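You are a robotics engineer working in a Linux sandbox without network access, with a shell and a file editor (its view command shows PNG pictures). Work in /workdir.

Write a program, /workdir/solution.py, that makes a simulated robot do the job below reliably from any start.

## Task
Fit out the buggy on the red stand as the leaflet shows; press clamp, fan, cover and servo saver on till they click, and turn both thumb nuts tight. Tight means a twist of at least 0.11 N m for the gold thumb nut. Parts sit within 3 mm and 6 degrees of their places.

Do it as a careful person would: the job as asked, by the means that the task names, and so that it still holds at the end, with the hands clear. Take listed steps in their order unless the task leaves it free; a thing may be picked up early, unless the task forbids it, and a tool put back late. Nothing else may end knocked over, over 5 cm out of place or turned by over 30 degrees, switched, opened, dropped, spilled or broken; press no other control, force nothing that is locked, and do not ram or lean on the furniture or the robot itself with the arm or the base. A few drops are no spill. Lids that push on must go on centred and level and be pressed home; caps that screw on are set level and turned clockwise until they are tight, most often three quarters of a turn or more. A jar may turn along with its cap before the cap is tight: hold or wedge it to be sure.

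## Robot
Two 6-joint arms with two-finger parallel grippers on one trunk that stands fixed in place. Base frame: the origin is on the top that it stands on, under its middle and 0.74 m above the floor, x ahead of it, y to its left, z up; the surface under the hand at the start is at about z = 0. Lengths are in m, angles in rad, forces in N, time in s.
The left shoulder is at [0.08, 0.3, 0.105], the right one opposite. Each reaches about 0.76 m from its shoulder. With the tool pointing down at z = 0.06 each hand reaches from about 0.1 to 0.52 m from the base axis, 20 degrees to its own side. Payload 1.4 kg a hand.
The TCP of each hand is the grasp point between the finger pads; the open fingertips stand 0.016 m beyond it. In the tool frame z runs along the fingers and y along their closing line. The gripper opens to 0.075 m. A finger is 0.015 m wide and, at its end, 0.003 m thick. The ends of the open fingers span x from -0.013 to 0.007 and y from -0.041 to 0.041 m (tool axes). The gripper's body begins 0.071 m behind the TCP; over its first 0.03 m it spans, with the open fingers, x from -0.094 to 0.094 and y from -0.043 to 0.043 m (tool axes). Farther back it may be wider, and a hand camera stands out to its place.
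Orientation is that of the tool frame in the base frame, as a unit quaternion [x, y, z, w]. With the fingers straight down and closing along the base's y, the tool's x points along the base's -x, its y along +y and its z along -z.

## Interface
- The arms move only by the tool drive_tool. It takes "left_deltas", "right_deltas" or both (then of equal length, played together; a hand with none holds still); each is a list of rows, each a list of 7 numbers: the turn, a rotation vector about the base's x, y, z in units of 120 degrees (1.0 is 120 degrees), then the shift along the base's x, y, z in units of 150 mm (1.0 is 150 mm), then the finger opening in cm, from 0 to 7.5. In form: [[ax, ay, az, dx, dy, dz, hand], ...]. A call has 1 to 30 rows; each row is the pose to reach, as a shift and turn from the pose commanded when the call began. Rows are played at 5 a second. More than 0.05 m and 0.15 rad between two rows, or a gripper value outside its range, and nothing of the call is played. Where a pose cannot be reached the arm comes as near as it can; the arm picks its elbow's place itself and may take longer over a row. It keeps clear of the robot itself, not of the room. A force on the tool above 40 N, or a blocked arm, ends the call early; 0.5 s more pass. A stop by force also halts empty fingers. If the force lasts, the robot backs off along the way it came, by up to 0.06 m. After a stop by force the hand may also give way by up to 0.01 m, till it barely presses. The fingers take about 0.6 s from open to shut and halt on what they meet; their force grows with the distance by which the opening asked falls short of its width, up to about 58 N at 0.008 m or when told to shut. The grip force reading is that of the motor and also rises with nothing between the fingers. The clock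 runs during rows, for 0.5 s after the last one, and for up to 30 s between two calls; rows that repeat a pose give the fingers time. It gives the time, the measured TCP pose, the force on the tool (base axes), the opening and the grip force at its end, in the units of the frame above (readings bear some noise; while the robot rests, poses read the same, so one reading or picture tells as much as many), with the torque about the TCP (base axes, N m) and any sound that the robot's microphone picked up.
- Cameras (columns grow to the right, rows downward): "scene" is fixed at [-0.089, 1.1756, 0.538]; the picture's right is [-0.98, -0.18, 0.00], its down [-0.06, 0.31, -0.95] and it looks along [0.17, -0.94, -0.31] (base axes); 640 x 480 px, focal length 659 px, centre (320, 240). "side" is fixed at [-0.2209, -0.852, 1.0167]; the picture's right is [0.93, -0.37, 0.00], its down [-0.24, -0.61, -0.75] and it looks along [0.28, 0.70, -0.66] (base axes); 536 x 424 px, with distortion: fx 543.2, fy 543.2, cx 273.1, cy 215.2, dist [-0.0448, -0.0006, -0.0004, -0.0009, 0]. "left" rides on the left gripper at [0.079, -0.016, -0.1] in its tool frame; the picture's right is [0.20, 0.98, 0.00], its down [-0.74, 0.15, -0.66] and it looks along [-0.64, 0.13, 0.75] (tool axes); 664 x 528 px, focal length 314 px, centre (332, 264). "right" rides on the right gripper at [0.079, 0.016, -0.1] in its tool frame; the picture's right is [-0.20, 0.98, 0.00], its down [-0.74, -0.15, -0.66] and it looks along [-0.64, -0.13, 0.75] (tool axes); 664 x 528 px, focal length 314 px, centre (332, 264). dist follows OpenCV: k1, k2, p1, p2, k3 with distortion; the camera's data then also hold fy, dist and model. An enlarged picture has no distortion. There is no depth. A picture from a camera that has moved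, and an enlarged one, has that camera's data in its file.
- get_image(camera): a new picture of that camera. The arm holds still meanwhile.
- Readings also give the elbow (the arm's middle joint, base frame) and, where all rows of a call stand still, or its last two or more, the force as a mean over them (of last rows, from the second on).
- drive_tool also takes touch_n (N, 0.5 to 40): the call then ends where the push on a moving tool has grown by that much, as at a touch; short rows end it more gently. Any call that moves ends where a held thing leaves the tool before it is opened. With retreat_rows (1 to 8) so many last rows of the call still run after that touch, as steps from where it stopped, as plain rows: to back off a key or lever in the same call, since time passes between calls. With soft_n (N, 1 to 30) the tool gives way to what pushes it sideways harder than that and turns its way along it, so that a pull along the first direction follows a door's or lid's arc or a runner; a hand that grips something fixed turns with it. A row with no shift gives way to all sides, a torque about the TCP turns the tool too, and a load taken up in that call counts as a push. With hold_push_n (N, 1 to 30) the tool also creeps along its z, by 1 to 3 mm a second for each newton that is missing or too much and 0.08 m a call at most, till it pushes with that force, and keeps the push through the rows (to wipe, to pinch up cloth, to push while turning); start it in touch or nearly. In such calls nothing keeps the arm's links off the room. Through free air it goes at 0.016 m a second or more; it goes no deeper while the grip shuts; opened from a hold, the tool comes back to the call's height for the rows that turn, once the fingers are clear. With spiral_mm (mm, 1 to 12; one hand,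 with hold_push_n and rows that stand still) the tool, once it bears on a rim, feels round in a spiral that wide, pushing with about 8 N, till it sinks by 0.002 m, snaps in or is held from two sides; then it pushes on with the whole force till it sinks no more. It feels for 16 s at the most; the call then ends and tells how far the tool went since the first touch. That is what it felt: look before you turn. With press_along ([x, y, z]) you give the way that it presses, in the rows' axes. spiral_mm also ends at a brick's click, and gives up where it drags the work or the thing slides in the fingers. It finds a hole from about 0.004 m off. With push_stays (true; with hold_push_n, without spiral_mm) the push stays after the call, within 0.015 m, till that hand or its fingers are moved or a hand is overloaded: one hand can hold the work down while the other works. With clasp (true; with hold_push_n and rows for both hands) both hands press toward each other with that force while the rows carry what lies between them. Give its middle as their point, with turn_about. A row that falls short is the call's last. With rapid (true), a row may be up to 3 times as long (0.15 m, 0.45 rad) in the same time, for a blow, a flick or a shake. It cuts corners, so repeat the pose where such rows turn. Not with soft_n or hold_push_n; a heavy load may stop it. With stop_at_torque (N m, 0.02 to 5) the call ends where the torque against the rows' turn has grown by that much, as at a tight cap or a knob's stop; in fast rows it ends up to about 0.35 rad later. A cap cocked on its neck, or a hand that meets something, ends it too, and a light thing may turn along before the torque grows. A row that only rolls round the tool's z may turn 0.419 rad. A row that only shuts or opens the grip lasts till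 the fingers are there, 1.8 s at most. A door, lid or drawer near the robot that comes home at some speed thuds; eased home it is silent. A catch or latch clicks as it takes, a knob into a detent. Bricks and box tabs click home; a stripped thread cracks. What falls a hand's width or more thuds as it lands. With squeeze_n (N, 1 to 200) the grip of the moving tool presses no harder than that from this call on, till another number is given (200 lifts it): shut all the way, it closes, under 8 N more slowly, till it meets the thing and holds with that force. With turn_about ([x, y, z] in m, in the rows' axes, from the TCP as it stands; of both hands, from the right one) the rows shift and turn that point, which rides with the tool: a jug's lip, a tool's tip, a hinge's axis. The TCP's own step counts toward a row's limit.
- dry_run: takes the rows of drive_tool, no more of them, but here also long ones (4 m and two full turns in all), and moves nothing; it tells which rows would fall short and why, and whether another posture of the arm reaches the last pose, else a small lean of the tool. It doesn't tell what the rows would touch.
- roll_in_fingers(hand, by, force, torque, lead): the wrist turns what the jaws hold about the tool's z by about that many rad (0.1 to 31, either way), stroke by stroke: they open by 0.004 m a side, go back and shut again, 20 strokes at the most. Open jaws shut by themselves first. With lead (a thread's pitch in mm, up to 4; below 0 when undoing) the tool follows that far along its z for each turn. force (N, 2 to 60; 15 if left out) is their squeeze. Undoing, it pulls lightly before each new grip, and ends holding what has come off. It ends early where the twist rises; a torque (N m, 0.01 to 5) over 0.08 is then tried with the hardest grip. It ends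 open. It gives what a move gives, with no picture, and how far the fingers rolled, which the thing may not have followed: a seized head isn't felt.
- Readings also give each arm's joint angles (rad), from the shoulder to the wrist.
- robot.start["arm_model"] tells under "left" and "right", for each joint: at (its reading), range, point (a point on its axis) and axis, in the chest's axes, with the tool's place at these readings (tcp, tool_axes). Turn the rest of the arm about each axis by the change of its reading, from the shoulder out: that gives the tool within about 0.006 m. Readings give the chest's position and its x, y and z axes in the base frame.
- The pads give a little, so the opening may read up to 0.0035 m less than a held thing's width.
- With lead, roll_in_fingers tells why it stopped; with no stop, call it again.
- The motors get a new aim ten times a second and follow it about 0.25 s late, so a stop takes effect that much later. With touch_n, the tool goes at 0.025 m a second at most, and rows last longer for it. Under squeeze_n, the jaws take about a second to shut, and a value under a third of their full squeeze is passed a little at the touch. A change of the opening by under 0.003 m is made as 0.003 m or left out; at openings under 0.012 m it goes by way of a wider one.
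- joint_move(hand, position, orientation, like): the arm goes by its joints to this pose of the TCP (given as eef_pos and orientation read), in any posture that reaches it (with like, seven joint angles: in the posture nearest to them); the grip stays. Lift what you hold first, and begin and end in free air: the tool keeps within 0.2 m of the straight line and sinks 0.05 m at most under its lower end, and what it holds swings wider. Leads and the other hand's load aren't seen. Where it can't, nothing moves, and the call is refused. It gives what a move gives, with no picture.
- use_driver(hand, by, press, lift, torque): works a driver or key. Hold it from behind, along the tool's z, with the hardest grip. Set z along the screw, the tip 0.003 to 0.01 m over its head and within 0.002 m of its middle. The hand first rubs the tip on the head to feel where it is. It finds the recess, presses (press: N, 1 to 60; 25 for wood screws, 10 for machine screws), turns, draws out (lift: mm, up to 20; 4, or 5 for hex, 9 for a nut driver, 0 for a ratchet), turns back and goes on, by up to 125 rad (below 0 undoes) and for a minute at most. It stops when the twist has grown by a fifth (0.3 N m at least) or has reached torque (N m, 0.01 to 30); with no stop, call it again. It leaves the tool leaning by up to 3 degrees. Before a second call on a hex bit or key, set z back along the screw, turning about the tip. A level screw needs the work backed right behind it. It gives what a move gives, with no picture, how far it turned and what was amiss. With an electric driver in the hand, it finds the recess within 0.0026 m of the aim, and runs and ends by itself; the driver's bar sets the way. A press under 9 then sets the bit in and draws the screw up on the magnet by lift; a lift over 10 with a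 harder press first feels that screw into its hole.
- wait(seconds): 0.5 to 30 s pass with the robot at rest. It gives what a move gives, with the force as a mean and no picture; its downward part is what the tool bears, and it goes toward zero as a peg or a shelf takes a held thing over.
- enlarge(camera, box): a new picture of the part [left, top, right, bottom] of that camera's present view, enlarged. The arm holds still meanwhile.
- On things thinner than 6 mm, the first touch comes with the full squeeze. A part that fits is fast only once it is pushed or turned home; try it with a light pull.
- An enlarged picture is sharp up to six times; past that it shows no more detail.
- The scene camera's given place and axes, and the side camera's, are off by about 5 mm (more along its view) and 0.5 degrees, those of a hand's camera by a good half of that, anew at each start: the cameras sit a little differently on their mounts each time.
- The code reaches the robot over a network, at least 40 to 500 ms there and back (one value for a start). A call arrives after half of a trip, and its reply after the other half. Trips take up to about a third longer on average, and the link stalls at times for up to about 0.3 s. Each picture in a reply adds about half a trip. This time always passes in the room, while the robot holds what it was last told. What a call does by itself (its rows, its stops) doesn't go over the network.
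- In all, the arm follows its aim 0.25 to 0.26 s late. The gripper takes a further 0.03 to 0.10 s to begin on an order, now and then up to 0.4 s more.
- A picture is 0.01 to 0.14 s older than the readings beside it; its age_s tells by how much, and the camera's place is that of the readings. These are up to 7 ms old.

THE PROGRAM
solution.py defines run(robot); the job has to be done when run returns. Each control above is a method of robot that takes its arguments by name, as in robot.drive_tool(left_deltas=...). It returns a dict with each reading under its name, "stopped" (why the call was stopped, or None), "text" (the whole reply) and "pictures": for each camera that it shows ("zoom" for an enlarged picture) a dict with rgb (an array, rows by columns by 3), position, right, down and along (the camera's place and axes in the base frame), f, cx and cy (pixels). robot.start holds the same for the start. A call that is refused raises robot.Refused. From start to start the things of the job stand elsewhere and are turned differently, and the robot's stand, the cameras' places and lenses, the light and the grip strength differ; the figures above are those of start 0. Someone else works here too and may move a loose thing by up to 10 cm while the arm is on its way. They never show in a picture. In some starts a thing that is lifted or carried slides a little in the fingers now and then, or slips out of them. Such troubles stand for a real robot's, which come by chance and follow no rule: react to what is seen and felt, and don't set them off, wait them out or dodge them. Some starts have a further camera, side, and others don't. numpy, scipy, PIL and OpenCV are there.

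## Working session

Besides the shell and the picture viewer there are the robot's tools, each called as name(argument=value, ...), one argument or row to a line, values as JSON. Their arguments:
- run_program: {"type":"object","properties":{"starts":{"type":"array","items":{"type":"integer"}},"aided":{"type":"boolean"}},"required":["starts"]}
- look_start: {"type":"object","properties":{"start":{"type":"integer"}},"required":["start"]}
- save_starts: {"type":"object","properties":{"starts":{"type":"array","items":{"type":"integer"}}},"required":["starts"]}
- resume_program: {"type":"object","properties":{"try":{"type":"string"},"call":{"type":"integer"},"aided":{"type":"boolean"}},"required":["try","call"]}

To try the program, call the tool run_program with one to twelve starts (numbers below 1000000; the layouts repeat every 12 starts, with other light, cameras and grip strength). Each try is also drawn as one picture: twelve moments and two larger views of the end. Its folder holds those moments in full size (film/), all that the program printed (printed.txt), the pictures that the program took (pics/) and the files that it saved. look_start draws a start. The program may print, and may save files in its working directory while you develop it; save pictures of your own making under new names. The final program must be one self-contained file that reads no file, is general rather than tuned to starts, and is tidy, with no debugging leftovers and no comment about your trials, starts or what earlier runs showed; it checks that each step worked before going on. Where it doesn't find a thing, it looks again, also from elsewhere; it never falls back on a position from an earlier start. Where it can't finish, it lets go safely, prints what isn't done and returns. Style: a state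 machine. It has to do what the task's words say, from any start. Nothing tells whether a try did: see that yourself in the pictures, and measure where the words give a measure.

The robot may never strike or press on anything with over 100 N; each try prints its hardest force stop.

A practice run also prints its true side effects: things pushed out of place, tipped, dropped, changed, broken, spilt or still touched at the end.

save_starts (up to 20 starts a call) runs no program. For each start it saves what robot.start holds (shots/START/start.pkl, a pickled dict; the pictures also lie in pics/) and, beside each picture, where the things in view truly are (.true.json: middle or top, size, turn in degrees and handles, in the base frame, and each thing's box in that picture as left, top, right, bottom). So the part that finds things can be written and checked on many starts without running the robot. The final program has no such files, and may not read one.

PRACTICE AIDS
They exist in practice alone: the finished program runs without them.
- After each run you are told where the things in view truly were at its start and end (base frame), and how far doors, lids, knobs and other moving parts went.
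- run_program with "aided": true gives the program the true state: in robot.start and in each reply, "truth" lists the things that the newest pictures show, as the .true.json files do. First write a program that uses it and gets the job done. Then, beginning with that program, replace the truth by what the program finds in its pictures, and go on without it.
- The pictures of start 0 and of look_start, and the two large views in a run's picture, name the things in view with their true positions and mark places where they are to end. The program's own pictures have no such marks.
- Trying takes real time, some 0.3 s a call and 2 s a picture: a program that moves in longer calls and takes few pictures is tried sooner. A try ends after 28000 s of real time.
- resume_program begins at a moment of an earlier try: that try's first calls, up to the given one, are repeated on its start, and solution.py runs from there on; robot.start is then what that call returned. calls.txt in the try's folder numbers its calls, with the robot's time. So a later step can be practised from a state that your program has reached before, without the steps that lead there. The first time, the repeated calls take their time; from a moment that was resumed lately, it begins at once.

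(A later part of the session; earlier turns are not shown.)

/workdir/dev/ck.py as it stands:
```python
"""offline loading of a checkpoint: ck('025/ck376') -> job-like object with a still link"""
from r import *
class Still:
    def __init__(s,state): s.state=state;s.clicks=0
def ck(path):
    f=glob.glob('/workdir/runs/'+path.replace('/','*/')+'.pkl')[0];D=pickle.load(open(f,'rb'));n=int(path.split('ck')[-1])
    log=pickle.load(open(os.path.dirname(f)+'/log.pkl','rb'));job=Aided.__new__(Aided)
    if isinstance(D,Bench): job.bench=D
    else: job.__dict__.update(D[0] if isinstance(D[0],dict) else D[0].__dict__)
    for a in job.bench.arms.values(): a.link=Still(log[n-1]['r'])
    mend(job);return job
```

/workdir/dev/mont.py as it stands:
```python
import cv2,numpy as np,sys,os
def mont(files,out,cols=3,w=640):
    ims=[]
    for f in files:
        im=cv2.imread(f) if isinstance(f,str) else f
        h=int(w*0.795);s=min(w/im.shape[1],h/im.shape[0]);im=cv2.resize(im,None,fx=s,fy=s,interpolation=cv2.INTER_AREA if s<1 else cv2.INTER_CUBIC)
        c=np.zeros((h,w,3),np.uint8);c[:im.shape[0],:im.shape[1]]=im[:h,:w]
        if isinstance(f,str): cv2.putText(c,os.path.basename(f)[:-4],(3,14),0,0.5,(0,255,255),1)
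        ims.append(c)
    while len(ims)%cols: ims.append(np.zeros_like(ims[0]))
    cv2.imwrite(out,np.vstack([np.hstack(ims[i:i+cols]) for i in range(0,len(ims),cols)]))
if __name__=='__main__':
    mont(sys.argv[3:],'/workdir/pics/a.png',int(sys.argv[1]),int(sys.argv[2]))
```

run_program(
  starts=[46,47,44,38,39,45],
  aided=true,
)

```text
start 46: the program ran to its end; ended at 3681 s after 1467 calls; force stops 0; side effects: none; picture: runs/036_start46/film.png
truly, at the start (base frame, m): silver buggy motor middle [0.412, -0.019, 0.018], turned 138.0 degrees; orange speed controller middle [0.307, 0.222, 0.012], turned 135.0 degrees; purple receiver middle [0.121, 0.122, 0.008], turned 110.0 degrees; red banded servo middle [0.146, 0.234, 0.021], turned -151.0 degrees; long stick pack middle [0.186, -0.159, 0.012], turned -15.0 degrees; blue battery strap middle [0.191, -0.226, 0.007], turned 1.0 degrees; red finned motor clamp middle [0.39, -0.151, 0.013], turned 117.0 degrees; black cooling fan middle [0.352, 0.289, 0.006], turned 177.0 degrees; clear receiver cover middle [0.116, -0.006, 0.01], turned -91.0 degrees; white servo saver middle [0.178, 0.024, 0.006], turned -27.0 degrees; gold thumb nut middle [0.298, 0.284, 0.006], turned 53.0 degrees; gold thumb nut middle [0.364, -0.3, 0.006], turned 135.0 degrees; club address label middle [0.45, -0.358, 0.075], turned -90.0 degrees; label feeder middle [0.476, -0.358, 0.038], turned -90.0 degrees; front right buggy wheel middle [0.357, 0.175, 0.062], turned to -0.0 degrees (shut 0.0, open 360.0); boxed shocks middle [0.292, -0.32, 0.011], turned -90.0 degrees
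truly, at the end (base frame, m): silver buggy motor middle [0.412, -0.019, 0.018], turned 138.0 degrees; orange speed controller middle [0.307, 0.222, 0.012], turned 135.0 degrees; purple receiver middle [0.121, 0.122, 0.008], turned 110.0 degrees; red banded servo middle [0.146, 0.234, 0.021], turned -151.0 degrees; long stick pack middle [0.186, -0.159, 0.012], turned -15.0 degrees; blue battery strap middle [0.018, -0.114, 0.007], turned -169.0 degrees; red finned motor clamp middle [0.39, -0.151, 0.013], turned 117.0 degrees; black cooling fan middle [0.352, 0.289, 0.006], turned 177.0 degrees; clear receiver cover middle [0.116, -0.006, 0.01], turned -91.0 degrees; white servo saver middle [0.178, 0.024, 0.006], turned -27.0 degrees; gold thumb nut middle [0.298, 0.284, 0.006], turned 53.0 degrees; gold thumb nut middle [0.364, -0.3, 0.006], turned 135.0 degrees; front left buggy wheel middle [0.183, 0.175, 0.062], turned to -0.0 degrees (shut 0.0, open 360.0); front right buggy wheel middle [0.357, 0.175, 0.062], turned to -0.0 degrees (shut 0.0, open 360.0); brown spares carton left bottom flap middle [0.2, -0.535, 0.008], turned to 0.0 degrees (shut 90.0, open 0.0); brown spares carton left wall middle [0.282, -0.535, 0.008], turned to 2.0 degrees (shut 90.0, open 0.0)
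truly, parts that move: front right buggy wheel turns from 0 (shut) to 360 (open) degrees: -0 at the start, -0 to -0 on the way, -0 at the end; front left buggy wheel turns from 0 (shut) to 360 (open) degrees: -0 at the start, -0 to -0 on the way, -0 at the end; rear right buggy wheel turns from 0 (shut) to 360 (open) degrees: -0 at the start, -0 to -0 on the way, -0 at the end; rear left buggy wheel turns from 0 (shut) to 360 (open) degrees: -0 at the start, -0 to -0 on the way, -0 at the end; brown spares carton left bottom flap turns from 90 (shut) to 0 (open) degrees: 0 at the start, 0 to 0 on the way, 0 at the end; brown spares carton left wall turns from 90 (shut) to 0 (open) degrees: 2 at the start, 2 to 2 on the way, 2 at the end; brown spares carton front bottom flap turns from 90 (shut) to 0 (open) degrees: 0 at the start, 0 to 0 on the way, 0 at the end; door lever turns from 0 (shut) to 40 (open) degrees: -0 at the start, -0 to -0 on the way, -0 at the end

start 47: the program ran to its end; ended at 3621 s after 1444 calls; force stops 0; side effects: none; picture: runs/036_start47/film.png
truly, at the start (base frame, m): silver buggy motor middle [0.269, -0.157, 0.018], turned -8.0 degrees; orange speed controller middle [0.31, -0.077, 0.012], turned 32.0 degrees; purple receiver middle [0.428, 0.025, 0.008], turned 163.0 degrees; red banded servo middle [0.185, 0.246, 0.021], turned -100.0 degrees; long stick pack middle [0.117, -0.137, 0.012], turned -33.0 degrees; blue battery strap middle [0.368, -0.269, 0.007], turned 89.0 degrees; red finned motor clamp middle [0.448, -0.23, 0.013], turned 95.0 degrees; black cooling fan middle [0.272, 0.206, 0.006], turned -175.0 degrees; clear receiver cover middle [0.162, 0.324, 0.01], turned -164.0 degrees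; white servo saver middle [0.37, -0.011, 0.006], turned 55.0 degrees; gold thumb nut middle [0.378, 0.317, 0.006], turned -20.0 degrees; gold thumb nut middle [0.384, -0.087, 0.006], turned 109.0 degrees; club address label middle [0.45, -0.358, 0.075], turned -90.0 degrees; label feeder middle [0.476, -0.358, 0.038], turned -90.0 degrees; front right buggy wheel middle [0.357, 0.175, 0.062], turned to -0.0 degrees (shut 0.0, open 360.0); boxed shocks middle [0.292, -0.32, 0.011], turned -90.0 degrees
truly, at the end (base frame, m): silver buggy motor middle [0.269, -0.157, 0.018], turned -8.0 degrees; orange speed controller middle [0.31, -0.077, 0.012], turned 32.0 degrees; purple receiver middle [0.428, 0.025, 0.008], turned 163.0 degrees; red banded servo middle [0.185, 0.246, 0.021], turned -100.0 degrees; long stick pack middle [0.117, -0.137, 0.012], turned -33.0 degrees; blue battery strap middle [0.368, -0.269, 0.007], turned 89.0 degrees; red finned motor clamp middle [0.448, -0.23, 0.013], turned 95.0 degrees; black cooling fan middle [0.272, 0.206, 0.006], turned -175.0 degrees; clear receiver cover middle [0.162, 0.324, 0.01], turned -164.0 degrees; white servo saver middle [0.37, -0.011, 0.006], turned 55.0 degrees; gold thumb nut middle [0.378, 0.317, 0.006], turned -20.0 degrees; gold thumb nut middle [0.384, -0.087, 0.006], turned 109.0 degrees; front left buggy wheel middle [0.183, 0.175, 0.062], turned to -0.0 degrees (shut 0.0, open 360.0); brown spares carton left bottom flap middle [0.2, -0.535, 0.008], turned to 0.0 degrees (shut 90.0, open 0.0); brown spares carton left wall middle [0.282, -0.535, 0.008], turned to 2.0 degrees (shut 90.0, open 0.0); brown spares carton front bottom flap middle [0.196, -0.565, 0.002], turned to 0.0 degrees (shut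 90.0, open 0.0)
truly, parts that move: front right buggy wheel turns from 0 (shut) to 360 (open) degrees: -0 at the start, -0 to -0 on the way, -0 at the end; front left buggy wheel turns from 0 (shut) to 360 (open) degrees: -0 at the start, -0 to -0 on the way, -0 at the end; rear right buggy wheel turns from 0 (shut) to 360 (open) degrees: -0 at the start, -0 to -0 on the way, -0 at the end; rear left buggy wheel turns from 0 (shut) to 360 (open) degrees: -0 at the start, -0 to -0 on the way, -0 at the end; brown spares carton left bottom flap turns from 90 (shut) to 0 (open) degrees: 0 at the start, 0 to 0 on the way, 0 at the end; brown spares carton left wall turns from 90 (shut) to 0 (open) degrees: 2 at the start, 2 to 2 on the way, 2 at the end; brown spares carton front bottom flap turns from 90 (shut) to 0 (open) degrees: 0 at the start, 0 to 0 on the way, 0 at the end; door lever turns from 0 (shut) to 40 (open) degrees: -0 at the start, -0 to -0 on the way, -0 at the end

start 44: the program ran to its end; ended at 5179 s after 1834 calls; force stops 0; side effects: none; picture: runs/036_start44/film.png
truly, at the start (base frame, m): silver buggy motor middle [0.438, -0.06, 0.018], turned 67.0 degrees; orange speed controller middle [0.424, 0.298, 0.012], turned 41.0 degrees; purple receiver middle [0.434, 0.372, 0.008], turned -144.0 degrees; red banded servo middle [0.464, 0.083, 0.021], turned 83.0 degrees; long stick pack middle [0.34, -0.095, 0.012], turned -70.0 degrees; blue battery strap middle [0.187, -0.148, 0.007], turned -19.0 degrees; red finned motor clamp middle [0.529, -0.171, 0.013], turned -120.0 degrees; black cooling fan middle [0.119, 0.233, 0.006], turned -172.0 degrees; clear receiver cover middle [0.177, -0.053, 0.01],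 turned 113.0 degrees; white servo saver middle [0.434, 0.227, 0.006], turned -6.0 degrees; gold thumb nut middle [0.225, 0.103, 0.006], turned -11.0 degrees; gold thumb nut middle [0.327, -0.193, 0.006], turned -87.0 degrees; front right buggy wheel middle [0.407, 0.225, 0.062], turned to -0.0 degrees (shut 0.0, open 360.0); club address label middle [0.5, -0.308, 0.075], turned -90.0 degrees; boxed bearings middle [0.392, -0.348, 0.012], turned -90.0 degrees; boxed shocks middle [0.342, -0.27, 0.011], turned -90.0 degrees
truly, at the end (base frame, m): silver buggy motor middle [0.438, -0.06, 0.018], turned 67.0 degrees; orange speed controller middle [0.424, 0.298, 0.012], turned 41.0 degrees; purple receiver middle [0.434, 0.372, 0.008], turned -144.0 degrees; red banded servo middle [0.464, 0.083, 0.021], turned 83.0 degrees; long stick pack middle [0.34, -0.095, 0.012], turned -70.0 degrees; blue battery strap middle [0.142, -0.114, 0.007], turned -70.0 degrees; red finned motor clamp middle [0.529, -0.171, 0.013], turned -120.0 degrees; black cooling fan middle [0.119, 0.233, 0.006], turned -172.0 degrees; clear receiver cover middle [0.177, -0.053, 0.01], turned 113.0 degrees; white servo saver middle [0.434, 0.227, 0.006], turned -6.0 degrees; gold thumb nut middle [0.225, 0.103, 0.006], turned -11.0 degrees; gold thumb nut middle [0.327, -0.193, 0.006], turned -87.0 degrees; front left buggy wheel middle [0.233, 0.225, 0.062], turned to -0.0 degrees (shut 0.0, open 360.0); brown spares carton left bottom flap middle [0.25, -0.485, 0.008], turned to 0.0 degrees (shut 90.0, open 0.0); brown spares carton left wall middle [0.332, -0.485, 0.008], turned to 2.0 degrees (shut 90.0, open 0.0); front right buggy wheel middle [0.407, 0.225, 0.062], turned to -0.0 degrees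 (shut 0.0, open 360.0)
truly, parts that move: front right buggy wheel turns from 0 (shut) to 360 (open) degrees: -0 at the start, -0 to -0 on the way, -0 at the end; front left buggy wheel turns from 0 (shut) to 360 (open) degrees: -0 at the start, -0 to -0 on the way, -0 at the end; rear right buggy wheel turns from 0 (shut) to 360 (open) degrees: -0 at the start, -0 to -0 on the way, -0 at the end; rear left buggy wheel turns from 0 (shut) to 360 (open) degrees: -0 at the start, -0 to -0 on the way, -0 at the end; brown spares carton left bottom flap turns from 90 (shut) to 0 (open) degrees: 0 at the start, 0 to 0 on the way, 0 at the end; brown spares carton left wall turns from 90 (shut) to 0 (open) degrees: 2 at the start, 2 to 2 on the way, 2 at the end; brown spares carton back bottom flap turns from 90 (shut) to 0 (open) degrees: 0 at the start, 0 to 0 on the way, 0 at the end; brown spares carton front bottom flap turns from 90 (shut) to 0 (open) degrees: 0 at the start, 0 to 0 on the way, 0 at the end

start 38: the program ran to its end; ended at 3515 s after 1350 calls; force stops 0; side effects: none; picture: runs/036_start38/film.png
truly, at the start (base frame, m): silver buggy motor middle [0.51, -0.198, 0.018], turned 6.0 degrees; orange speed controller middle [0.37, 0.212, 0.012], turned -88.0 degrees; purple receiver middle [0.411, 0.029, 0.008], turned -6.0 degrees; red banded servo middle [0.305, 0.271, 0.021], turned 104.0 degrees; long stick pack middle [0.249, -0.122, 0.012], turned 34.0 degrees; blue battery strap middle [0.235, -0.237, 0.007], turned -17.0 degrees; red finned motor clamp middle [0.372, -0.17, 0.013], turned 90.0 degrees; black cooling fan middle [0.296, 0.189, 0.006], turned 7.0 degrees; clear receiver cover middle [0.362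, 0.132, 0.01], turned -166.0 degrees; white servo saver middle [0.12, -0.069, 0.006], turned -152.0 degrees; gold thumb nut middle [0.061, -0.07, 0.006], turned -77.0 degrees; gold thumb nut middle [0.044, 0.109, 0.006], turned 3.0 degrees; club address label middle [0.45, -0.358, 0.075], turned -90.0 degrees; label feeder middle [0.476, -0.358, 0.038], turned -90.0 degrees; front right buggy wheel middle [0.357, 0.175, 0.062], turned to -0.0 degrees (shut 0.0, open 360.0); boxed shocks middle [0.292, -0.32, 0.011], turned -90.0 degrees
truly, at the end (base frame, m): silver buggy motor middle [0.51, -0.198, 0.018], turned 6.0 degrees; orange speed controller middle [0.37, 0.212, 0.012], turned -88.0 degrees; purple receiver middle [0.411, 0.029, 0.008], turned -6.0 degrees; red banded servo middle [0.305, 0.271, 0.021], turned 104.0 degrees; long stick pack middle [0.249, -0.122, 0.012], turned 34.0 degrees; blue battery strap middle [0.235, -0.237, 0.007], turned -17.0 degrees; red finned motor clamp middle [0.372, -0.17, 0.013], turned 90.0 degrees; black cooling fan middle [0.296, 0.189, 0.006], turned 7.0 degrees; clear receiver cover middle [0.362, 0.132, 0.01], turned -166.0 degrees; white servo saver middle [0.12, -0.069, 0.006], turned -152.0 degrees; gold thumb nut middle [0.061, -0.07, 0.006], turned -77.0 degrees; gold thumb nut middle [0.044, 0.109, 0.006], turned 3.0 degrees; front left buggy wheel middle [0.183, 0.175, 0.062], turned to -0.0 degrees (shut 0.0, open 360.0); front right buggy wheel middle [0.357, 0.175, 0.062], turned to -0.0 degrees (shut 0.0, open 360.0); brown spares carton left bottom flap middle [0.2, -0.535, 0.008], turned to 0.0 degrees (shut 90.0, open 0.0); brown spares carton left wall middle [0.282, -0.535, 0.008], turned to 2.0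 degrees (shut 90.0, open 0.0)
truly, parts that move: front right buggy wheel turns from 0 (shut) to 360 (open) degrees: -0 at the start, -0 to -0 on the way, -0 at the end; front left buggy wheel turns from 0 (shut) to 360 (open) degrees: -0 at the start, -0 to -0 on the way, -0 at the end; rear right buggy wheel turns from 0 (shut) to 360 (open) degrees: -0 at the start, -0 to -0 on the way, -0 at the end; rear left buggy wheel turns from 0 (shut) to 360 (open) degrees: -0 at the start, -0 to -0 on the way, -0 at the end; brown spares carton left bottom flap turns from 90 (shut) to 0 (open) degrees: 0 at the start, 0 to 0 on the way, 0 at the end; brown spares carton left wall turns from 90 (shut) to 0 (open) degrees: 2 at the start, 2 to 2 on the way, 2 at the end; brown spares carton front bottom flap turns from 90 (shut) to 0 (open) degrees: 0 at the start, 0 to 0 on the way, 0 at the end; door lever turns from 0 (shut) to 40 (open) degrees: -0 at the start, -0 to -0 on the way, -0 at the end

start 39: the program ran to its end; ended at 2291 s after 722 calls; force stops 0; side effects: none; picture: runs/036_start39/film.png
truly, at the start (base frame, m): silver buggy motor middle [0.49, 0.076, 0.018], turned -179.0 degrees; orange speed controller middle [0.362, 0.163, 0.012], turned -133.0 degrees; purple receiver middle [0.412, 0.23, 0.008], turned -97.0 degrees; red banded servo middle [0.209, 0.221, 0.021], turned -179.0 degrees; long stick pack middle [0.348, -0.134, 0.012], turned 48.0 degrees; blue battery strap middle [0.199, -0.113, 0.007], turned 98.0 degrees; red finned motor clamp middle [0.606, -0.146, 0.013], turned 64.0 degrees; black cooling fan middle [0.482, 0.179, 0.006], turned -144.0 degrees; clear receiver cover middle [0.111, 0.157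, 0.01], turned 55.0 degrees; white servo saver middle [0.146, 0.067, 0.006], turned 165.0 degrees; gold thumb nut middle [0.423, 0.015, 0.006], turned 0.0 degrees; gold thumb nut middle [0.463, -0.11, 0.006], turned -52.0 degrees; boxed shocks middle [0.342, -0.32, 0.011], turned -90.0 degrees; club address label middle [0.5, -0.358, 0.075], turned -90.0 degrees; front right buggy wheel middle [0.407, 0.175, 0.062], turned to -0.0 degrees (shut 0.0, open 360.0); boxed bearings middle [0.392, -0.398, 0.012], turned -90.0 degrees
truly, at the end (base frame, m): silver buggy motor middle [0.49, 0.076, 0.018], turned -179.0 degrees; orange speed controller middle [0.362, 0.163, 0.012], turned -133.0 degrees; purple receiver middle [0.412, 0.23, 0.008], turned -97.0 degrees; red banded servo middle [0.209, 0.221, 0.021], turned -179.0 degrees; long stick pack middle [0.348, -0.134, 0.012], turned 48.0 degrees; blue battery strap middle [0.199, -0.113, 0.007], turned 98.0 degrees; red finned motor clamp middle [0.606, -0.146, 0.013], turned 64.0 degrees; black cooling fan middle [0.482, 0.179, 0.006], turned -144.0 degrees; clear receiver cover middle [0.111, 0.157, 0.01], turned 55.0 degrees; white servo saver middle [0.146, 0.067, 0.006], turned 165.0 degrees; gold thumb nut middle [0.423, 0.015, 0.006], turned 0.0 degrees; gold thumb nut middle [0.463, -0.11, 0.006], turned -52.0 degrees; front right buggy wheel middle [0.407, 0.175, 0.062], turned to -0.0 degrees (shut 0.0, open 360.0); front left buggy wheel middle [0.233, 0.175, 0.062], turned to -0.0 degrees (shut 0.0, open 360.0); buggy chassis middle [0.32, 0.054, 0.076], turned -90.0 degrees; buggy leaflet middle [0.648, 0.113, 0.133], turned -90.0 degrees
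truly, parts that move: front right buggy wheel turns from 0 (shut) to 360 (open) degrees: -0 at the start, -0 to -0 on the way, -0 at the end; front left buggy wheel turns from 0 (shut) to 360 (open) degrees: -0 at the start, -0 to -0 on the way, -0 at the end; rear right buggy wheel turns from 0 (shut) to 360 (open) degrees: -0 at the start, -0 to -0 on the way, -0 at the end; rear left buggy wheel turns from 0 (shut) to 360 (open) degrees: -0 at the start, -0 to -0 on the way, -0 at the end; brown spares carton left bottom flap turns from 90 (shut) to 0 (open) degrees: 0 at the start, 0 to 0 on the way, 0 at the end; brown spares carton front bottom flap turns from 90 (shut) to 0 (open) degrees: 0 at the start, 0 to 0 on the way, 0 at the end; brown spares carton left wall turns from 90 (shut) to 0 (open) degrees: 2 at the start, 2 to 2 on the way, 2 at the end; door lever turns from 0 (shut) to 40 (open) degrees: -0 at the start, -0 to -0 on the way, -0 at the end

start 45: the program ran to its end; ended at 5092 s after 1927 calls; force stops 0; side effects: none; picture: runs/036_start45/film.png
truly, at the start (base frame, m): silver buggy motor middle [0.415, -0.186, 0.018], turned 94.0 degrees; orange speed controller middle [0.355, 0.242, 0.012], turned 103.0 degrees; purple receiver middle [0.254, 0.342, 0.008], turned -19.0 degrees; red banded servo middle [0.074, 0.143, 0.021], turned -156.0 degrees; long stick pack middle [0.132, -0.009, 0.012], turned 101.0 degrees; blue battery strap middle [0.151, -0.179, 0.007], turned -14.0 degrees; red finned motor clamp middle [0.396, -0.059, 0.013], turned 95.0 degrees; black cooling fan middle [0.432, 0.25, 0.006], turned 71.0 degrees; clear receiver cover middle [0.211, 0.205, 0.01], turned -8.0 degrees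; white servo saver middle [0.139, 0.202, 0.006], turned -157.0 degrees; gold thumb nut middle [0.285, -0.163, 0.006], turned -4.0 degrees; gold thumb nut middle [0.015, 0.088, 0.006], turned -146.0 degrees; club address label middle [0.45, -0.358, 0.075], turned -90.0 degrees; label feeder middle [0.476, -0.358, 0.038], turned -90.0 degrees; front right buggy wheel middle [0.357, 0.175, 0.062], turned to -0.0 degrees (shut 0.0, open 360.0); boxed shocks middle [0.292, -0.32, 0.011], turned -90.0 degrees
truly, at the end (base frame, m): silver buggy motor middle [0.415, -0.186, 0.018], turned 94.0 degrees; orange speed controller middle [0.355, 0.242, 0.012], turned 103.0 degrees; purple receiver middle [0.254, 0.342, 0.008], turned -19.0 degrees; red banded servo middle [0.074, 0.143, 0.021], turned -156.0 degrees; long stick pack middle [0.132, -0.009, 0.012], turned 101.0 degrees; blue battery strap middle [0.151, -0.179, 0.007], turned -14.0 degrees; red finned motor clamp middle [0.396, -0.059, 0.013], turned 95.0 degrees; black cooling fan middle [0.432, 0.25, 0.006], turned 71.0 degrees; clear receiver cover middle [0.211, 0.205, 0.01], turned -8.0 degrees; white servo saver middle [0.139, 0.202, 0.006], turned -157.0 degrees; gold thumb nut middle [0.285, -0.163, 0.006], turned -4.0 degrees; gold thumb nut middle [0.015, 0.088, 0.006], turned -146.0 degrees; front left buggy wheel middle [0.183, 0.175, 0.062], turned to -0.0 degrees (shut 0.0, open 360.0); brown spares carton left bottom flap middle [0.2, -0.535, 0.008], turned to 0.0 degrees (shut 90.0, open 0.0); brown spares carton left wall middle [0.282, -0.535, 0.008], turned to 2.0 degrees (shut 90.0, open 0.0); front right buggy wheel middle [0.357, 0.175, 0.062], turned to -0.0 degrees (shut 0.0, open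 360.0)
truly, parts that move: front right buggy wheel turns from 0 (shut) to 360 (open) degrees: -0 at the start, -0 to -0 on the way, -0 at the end; front left buggy wheel turns from 0 (shut) to 360 (open) degrees: -0 at the start, -0 to -0 on the way, -0 at the end; brown spares carton left bottom flap turns from 90 (shut) to 0 (open) degrees: 0 at the start, 0 to 0 on the way, 0 at the end; rear right buggy wheel turns from 0 (shut) to 360 (open) degrees: -0 at the start, -0 to -0 on the way, -0 at the end; rear left buggy wheel turns from 0 (shut) to 360 (open) degrees: -0 at the start, -0 to -0 on the way, -0 at the end; brown spares carton left wall turns from 90 (shut) to 0 (open) degrees: 2 at the start, 2 to 2 on the way, 2 at the end; brown spares carton front bottom flap turns from 90 (shut) to 0 (open) degrees: 0 at the start, 0 to 0 on the way, 0 at the end; door lever turns from 0 (shut) to 40 (open) degrees: -0 at the start, -0 to -0 on the way, -0 at the end
```

```bash
cd /workdir; for s in 46 47 38; do echo == $s; grep -E "MOVE|TROUBLE|missing|rake |Error|File|FINISH|aside|CHECK" runs/036_start$s/out.txt | cut -c1-150 | head -24; done; sed -n 30,75p /tmp/top.txt | cut -c1-100 | grep -v "0.0 *0.[0-9]" | head -30
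```

```text
== 46
152 537s missing ['motor', 'fan', 'receiver', 'cover', 'servo saver', 'pack']
239 928s missing ['motor', 'fan', 'cover', 'pack']
309 1284s missing ['motor', 'fan', 'pack']
338 1477s missing ['pack']
372 1683s missing ['pack']
373 1685s CHECKPOINT choose 0
373 1697s MOVE motor left 0.46 12.0 > 0.18 12.0 [-275.0 90.0 0] 0 tip [0 0 13.0] w 36.0
376 1702s TROUBLE the motor is not where it was
381 1716s CHECKPOINT choose 0
396 1780s missing ['motor', 'pack']
438 1936s missing ['motor', 'pack']
476 2116s missing ['pack']
490 2210s missing []
491 2213s CHECKPOINT choose 0
491 2223s MOVE motor left 0 0 > 0 0 [0 340.0 0] 0 tip [0 0 13.0] w 36.0
493 2229s TROUBLE the motor is not where it was
498 2237s CHECKPOINT choose 0
522 2325s missing ['motor']
554 2417s missing ['motor']
565 2459s missing []
566 2460s CHECKPOINT choose 0
566 2468s MOVE motor left 0.44 12.0 > 0.18 12.0 [0 340.0 0] 0 tip [0 0 13.0] w 36.0
568 2472s TROUBLE the motor is not where it was
573 2482s CHECKPOINT choose 0
== 47
170 630s missing ['motor', 'fan', 'receiver', 'cover']
206 791s missing ['motor', 'fan', 'receiver']
223 884s missing ['fan', 'receiver']
245 967s missing ['fan', 'receiver']
268 1045s missing ['fan', 'receiver']
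269 1047s CHECKPOINT choose 0
269 1054s MOVE motor left 0.26 12.0 > 0.18 12.0 [0 315.0 0] 0 tip [0 0 13.0] w 36.0
271 1058s TROUBLE the motor is not where it was
276 1066s CHECKPOINT choose 0
330 1323s missing ['motor', 'fan', 'receiver']
370 1491s missing ['motor', 'fan']
392 1569s missing ['fan']
409 1621s missing ['fan']
424 1673s missing ['fan']
425 1674s CHECKPOINT choose 0
425 1684s MOVE motor left 0.5 18.0 > 0.39 18.0 [-300.0 90.0 0] 0 tip [0 0 13.0] w 36.0
427 1690s TROUBLE the motor is not where it was
432 1700s CHECKPOINT choose 0
447 1762s missing ['motor', 'fan']
482 1879s missing ['motor', 'fan']
507 1950s missing ['fan']
521 1986s missing ['fan']
535 2031s missing ['fan']
536 2032s CHECKPOINT choose 0
== 38
166 633s missing ['motor', 'fan', 'receiver', 'cover', 'servo saver']
230 887s missing ['motor', 'fan', 'receiver']
266 1047s missing ['motor', 'fan']
286 1149s missing ['motor']
296 1213s missing []
297 1214s CHECKPOINT choose 0
297 1229s MOVE motor left 0.2 12.0 > 0.18 12.0 [-150.0 40.0 0] 0 tip [0 0 13.0] w 36.0
299 1236s TROUBLE the motor is not where it was
304 1254s CHECKPOINT choose 0
322 1353s missing ['motor']
344 1445s missing ['motor']
361 1510s missing ['motor']
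378 1581s missing ['motor']
407 1689s missing ['motor']
423 1753s missing ['motor']
443 1837s missing ['motor']
458 1890s missing ['motor']
483 1956s missing ['motor']
502 2023s missing []
503 2024s CHECKPOINT choose 0
503 2027s MOVE motor left 0 0 > 1.14 0 seat 0 tip [0 0 13.0] w 36.0
505 2030s TROUBLE the motor is not where it was
510 2036s CHECKPOINT choose 0
534 2122s missing ['motor']

  PID USER      PR  NI    VIRT    RES    SHR S  %CPU  %MEM     TIME+ COMMAND
 7622 agent     20   0  726040 334136  66964 R  47.3   8.2   0:23.31 python3.13
 7636 agent     20   0  696588 304512  66800 R  42.5   7.5   0:21.85 python3.13
 7646 agent     20   0  689676 281260  67088 R  28.4   6.9   0:22.58 python3.13
 7655 agent     20   0  708608 316584  66960 R  28.4   7.8   0:20.51 python3.13
 7642 agent     20   0  704464 306820  66868 R  23.6   7.5   0:22.67 python3.13
 7666 agent     20   0  754180 362080  66960 R  23.6   8.9   0:20.76 python3.13
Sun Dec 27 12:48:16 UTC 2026
top - 12:48:16 up  5:17,  0 users,  load average: 4.77, 2.02, 1.48
Threads: 159 total, 7 running, 152 sleep, 0 d-sleep, 0 stopped, 0 zombie
%Cpu(s): 97.7 us,  2.3 sy,  0.0 ni,  0.0 id,  0.0 wa,  0.0 hi,  0.0 si,  0.0 st 
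MiB Mem :   3984.7 total,   1844.6 free,   1857.8 used,    508.2 buff/cache     
MiB Swap:      0.0 total,      0.0 free,      0.0 used.   2126.9 avail Mem 

  PID USER      PR  NI    VIRT    RES    SHR S  %CPU  %MEM     TIME+ COMMAND
 7655 agent     20   0  704988 313464  66960 R  70.9   7.7   0:35.34 python3.13
 7636 agent     20   0  699368 307848  66800 R  42.6   7.5   0:35.35 python3.13
 7666 agent     20   0  721488 329880  66960 R  42.6   8.1   0:34.66 python3.13
 7622 agent     20   0  703148 311664  66964 R  37.8   7.6   0:37.27 python3.13
  348 root      10 -10   74652  20480  10076 S   4.7   0.5   0:40.01 tokio-rt-+
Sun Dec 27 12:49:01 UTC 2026
top - 12:49:01 up  5:17,  0 users,  load average: 4.89, 2.48, 1.67
Threads: 161 total, 9 running, 152 sleep, 0 d-sleep, 0 stopped, 0 zombie
%Cpu(s): 95.3 us,  2.3 sy,  0.0 ni,  0.0 id,  0.0 wa,  0.0 hi,  0.0 si,  2.3 st 
MiB Mem :   3984.7 total,   1714.7 free,   1977.9 used,    518.5 buff/cache     
MiB Swap:      0.0 total,      0.0 free,      0.0 used.   2006.8 avail Mem 
```

```bash
cd /workdir; grep -E "guess|identified|missing" runs/036_start46/out.txt | cut -c1-100 | sed -n 1,60p | paste - - | cut -c1-170; grep -n "backdrop" src/*.py; cat dev/u2.py
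```

```text
3 12s buggy guess left 0.22 [281.8 30.0] 2.04	76 227s guess cover 0.85 [-244.4 395.7]
82 247s identified 0.08 fan	82 247s guess servo saver 0.84 [-257.4 387.8]
85 256s identified 0.18 motor	85 256s guess servo saver 0.82 [-99.7 425.3]
88 264s identified 0.02 fan	88 264s guess cover 0.82 [-85.5 456.5]
91 270s identified 0.03 fan	91 270s guess thumb nut 0.82 [93.1 -344.5]
95 277s identified 0.86 thumb nut	95 277s guess clamp 0.8 [118.0 -198.3]
98 287s identified 0.76 clamp	98 287s guess thumb nut 0.79 [28.2 240.4]
102 295s identified 0.85 thumb nut	102 295s guess motor 0.76 [-173.9 354.1]
105 308s identified 0.2 cover	105 308s guess motor 0.75 [-69.0 372.2]
108 317s identified 0.02 fan	108 317s guess motor 0.73 [-136.8 361.2]
111 329s identified 0.12 fan	111 329s guess cover 0.73 [-90.6 442.0]
114 337s identified 0.08 fan	114 337s guess motor 0.73 [-155.4 364.0]
117 346s identified 0.04 fan	117 346s guess strap 0.71 [-76.5 -272.2]
121 354s identified 0.88 strap	121 354s guess fan 0.67 [-165.7 420.3]
125 366s identified 0.05 fan	125 366s guess fan 0.65 [-231.0 356.3]
128 377s identified 0.11 cover	128 377s guess fan 0.61 [117.0 433.5]
131 399s identified 0.19 fan	131 399s guess fan 0.57 [4.4 443.1]
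134 417s identified 0.1 motor	134 417s guess speed controller 0.56 [38.0 180.0]
137 447s identified 0.68 speed controller	137 447s guess servo 0.51 [-124.0 189.3]
140 467s identified 0.58 servo	140 467s guess receiver 0.49 [-232.7 385.3]
143 486s identified 0.23 servo saver	143 486s guess receiver 0.44 [-250.3 374.1]
146 506s identified 0.3 cover	146 506s guess pack 0.37 [-22.7 80.2]
149 529s identified 0.16 pack	149 529s guess pack 0.36 [29.3 428.7]
152 537s identified 0.02 fan	152 537s missing ['motor', 'fan', 'receiver', 'cover', 'servo saver', 'pack']
160 593s guess cover 0.77 [204.6 430.3]	163 600s identified 0 None
163 600s guess fan 0.77 [-127.1 408.1]	166 611s identified 0.03 fan
166 611s guess motor 0.76 [-284.8 374.8]	169 624s identified 0.17 servo saver
169 624s guess fan 0.76 [-123.0 425.2]	172 637s identified 0.03 motor
172 637s guess cover 0.71 [192.1 439.6]	175 642s identified 0 None
175 642s guess motor 0.66 [150.7 408.8]	178 656s identified 0.13 fan
src/s10_finder.py:60:    def backdrop(self, record):
src/s10_finder.py:68:        record.colours = record.colours | off * (record.colours > 0) * np.int32(colour_bit('backdrop'))
src/s10_finder.py:174:        self.bench.table.backdrop(record)
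src/s10_finder.py:181:            self.bench.table.backdrop(record)
src/s2_shapes.py:11:    'groove': (100, 22, 4), 'any': (0, 0, 0), 'backdrop': (90, 95, 100),
src/s4_vision.py:87:GROUND = colour_bit('wood') | colour_bit('backdrop')
"""u2.py RUN/ckN KIND : the best views of a true part among the records, as colour classes, beside the pictures"""
from ck import *
from g1 import truth_of
from mont import mont
import json
job=ck(sys.argv[1]);F=job.finder;d=glob.glob('/workdir/runs/'+sys.argv[1].split('/')[0]+'*')[0];st=int(d.split('start')[-1])
kind=globals()[sys.argv[2]];W=[w for k,w in true_parts(truth_of(st%12),st) if k is kind][0];m=apply(W,kind.shape.middle)
P=patterns(kind)[0];pl=np.array([[m[0],m[1],yaw_of(W)]]);print('all',P.scores(pl,F.records),len(F.records),'likely',norm(P.likely(F.cells,F.records)-m*(1,1,0)).min())
pts=apply(W,skin(kind));sc=[clearness(r.camera,r,np.uint8(r.colours==0),pts).mean()*r.detail(m) for r in F.records]
ims=[]
for k in np.argsort(sc)[::-1][:5]:
    r=F.records[k];c=r.project(apply(inv(r.camera),m));h=int(kind.shape.radius*1.8*r.f/norm(m-r.camera[:3,3]))
    im=np.full(r.colours.shape+(3,),(255,0,255),np.uint8);im[r.colours==0]=(0,90,0)
    for n in ('plate','black','label','band','white','wood'): im[r.colours&colour_bit(n)>0]=COLOURS[n][::-1]
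    for p in r.project(apply(inv(r.camera),apply(W,kind.shape.corners))): cv2.circle(im,tuple(int(x) for x in p),1,(0,255,255),-1)
    ims.append(cv2.resize(cv2.getRectSubPix(im,(2*h,2*h),tuple(map(float,c))),(300,300),interpolation=0));print(k,round(sc[k],2),P.scores(pl,[r]))
cv2.imwrite(sys.argv[3],np.hstack(ims))
```

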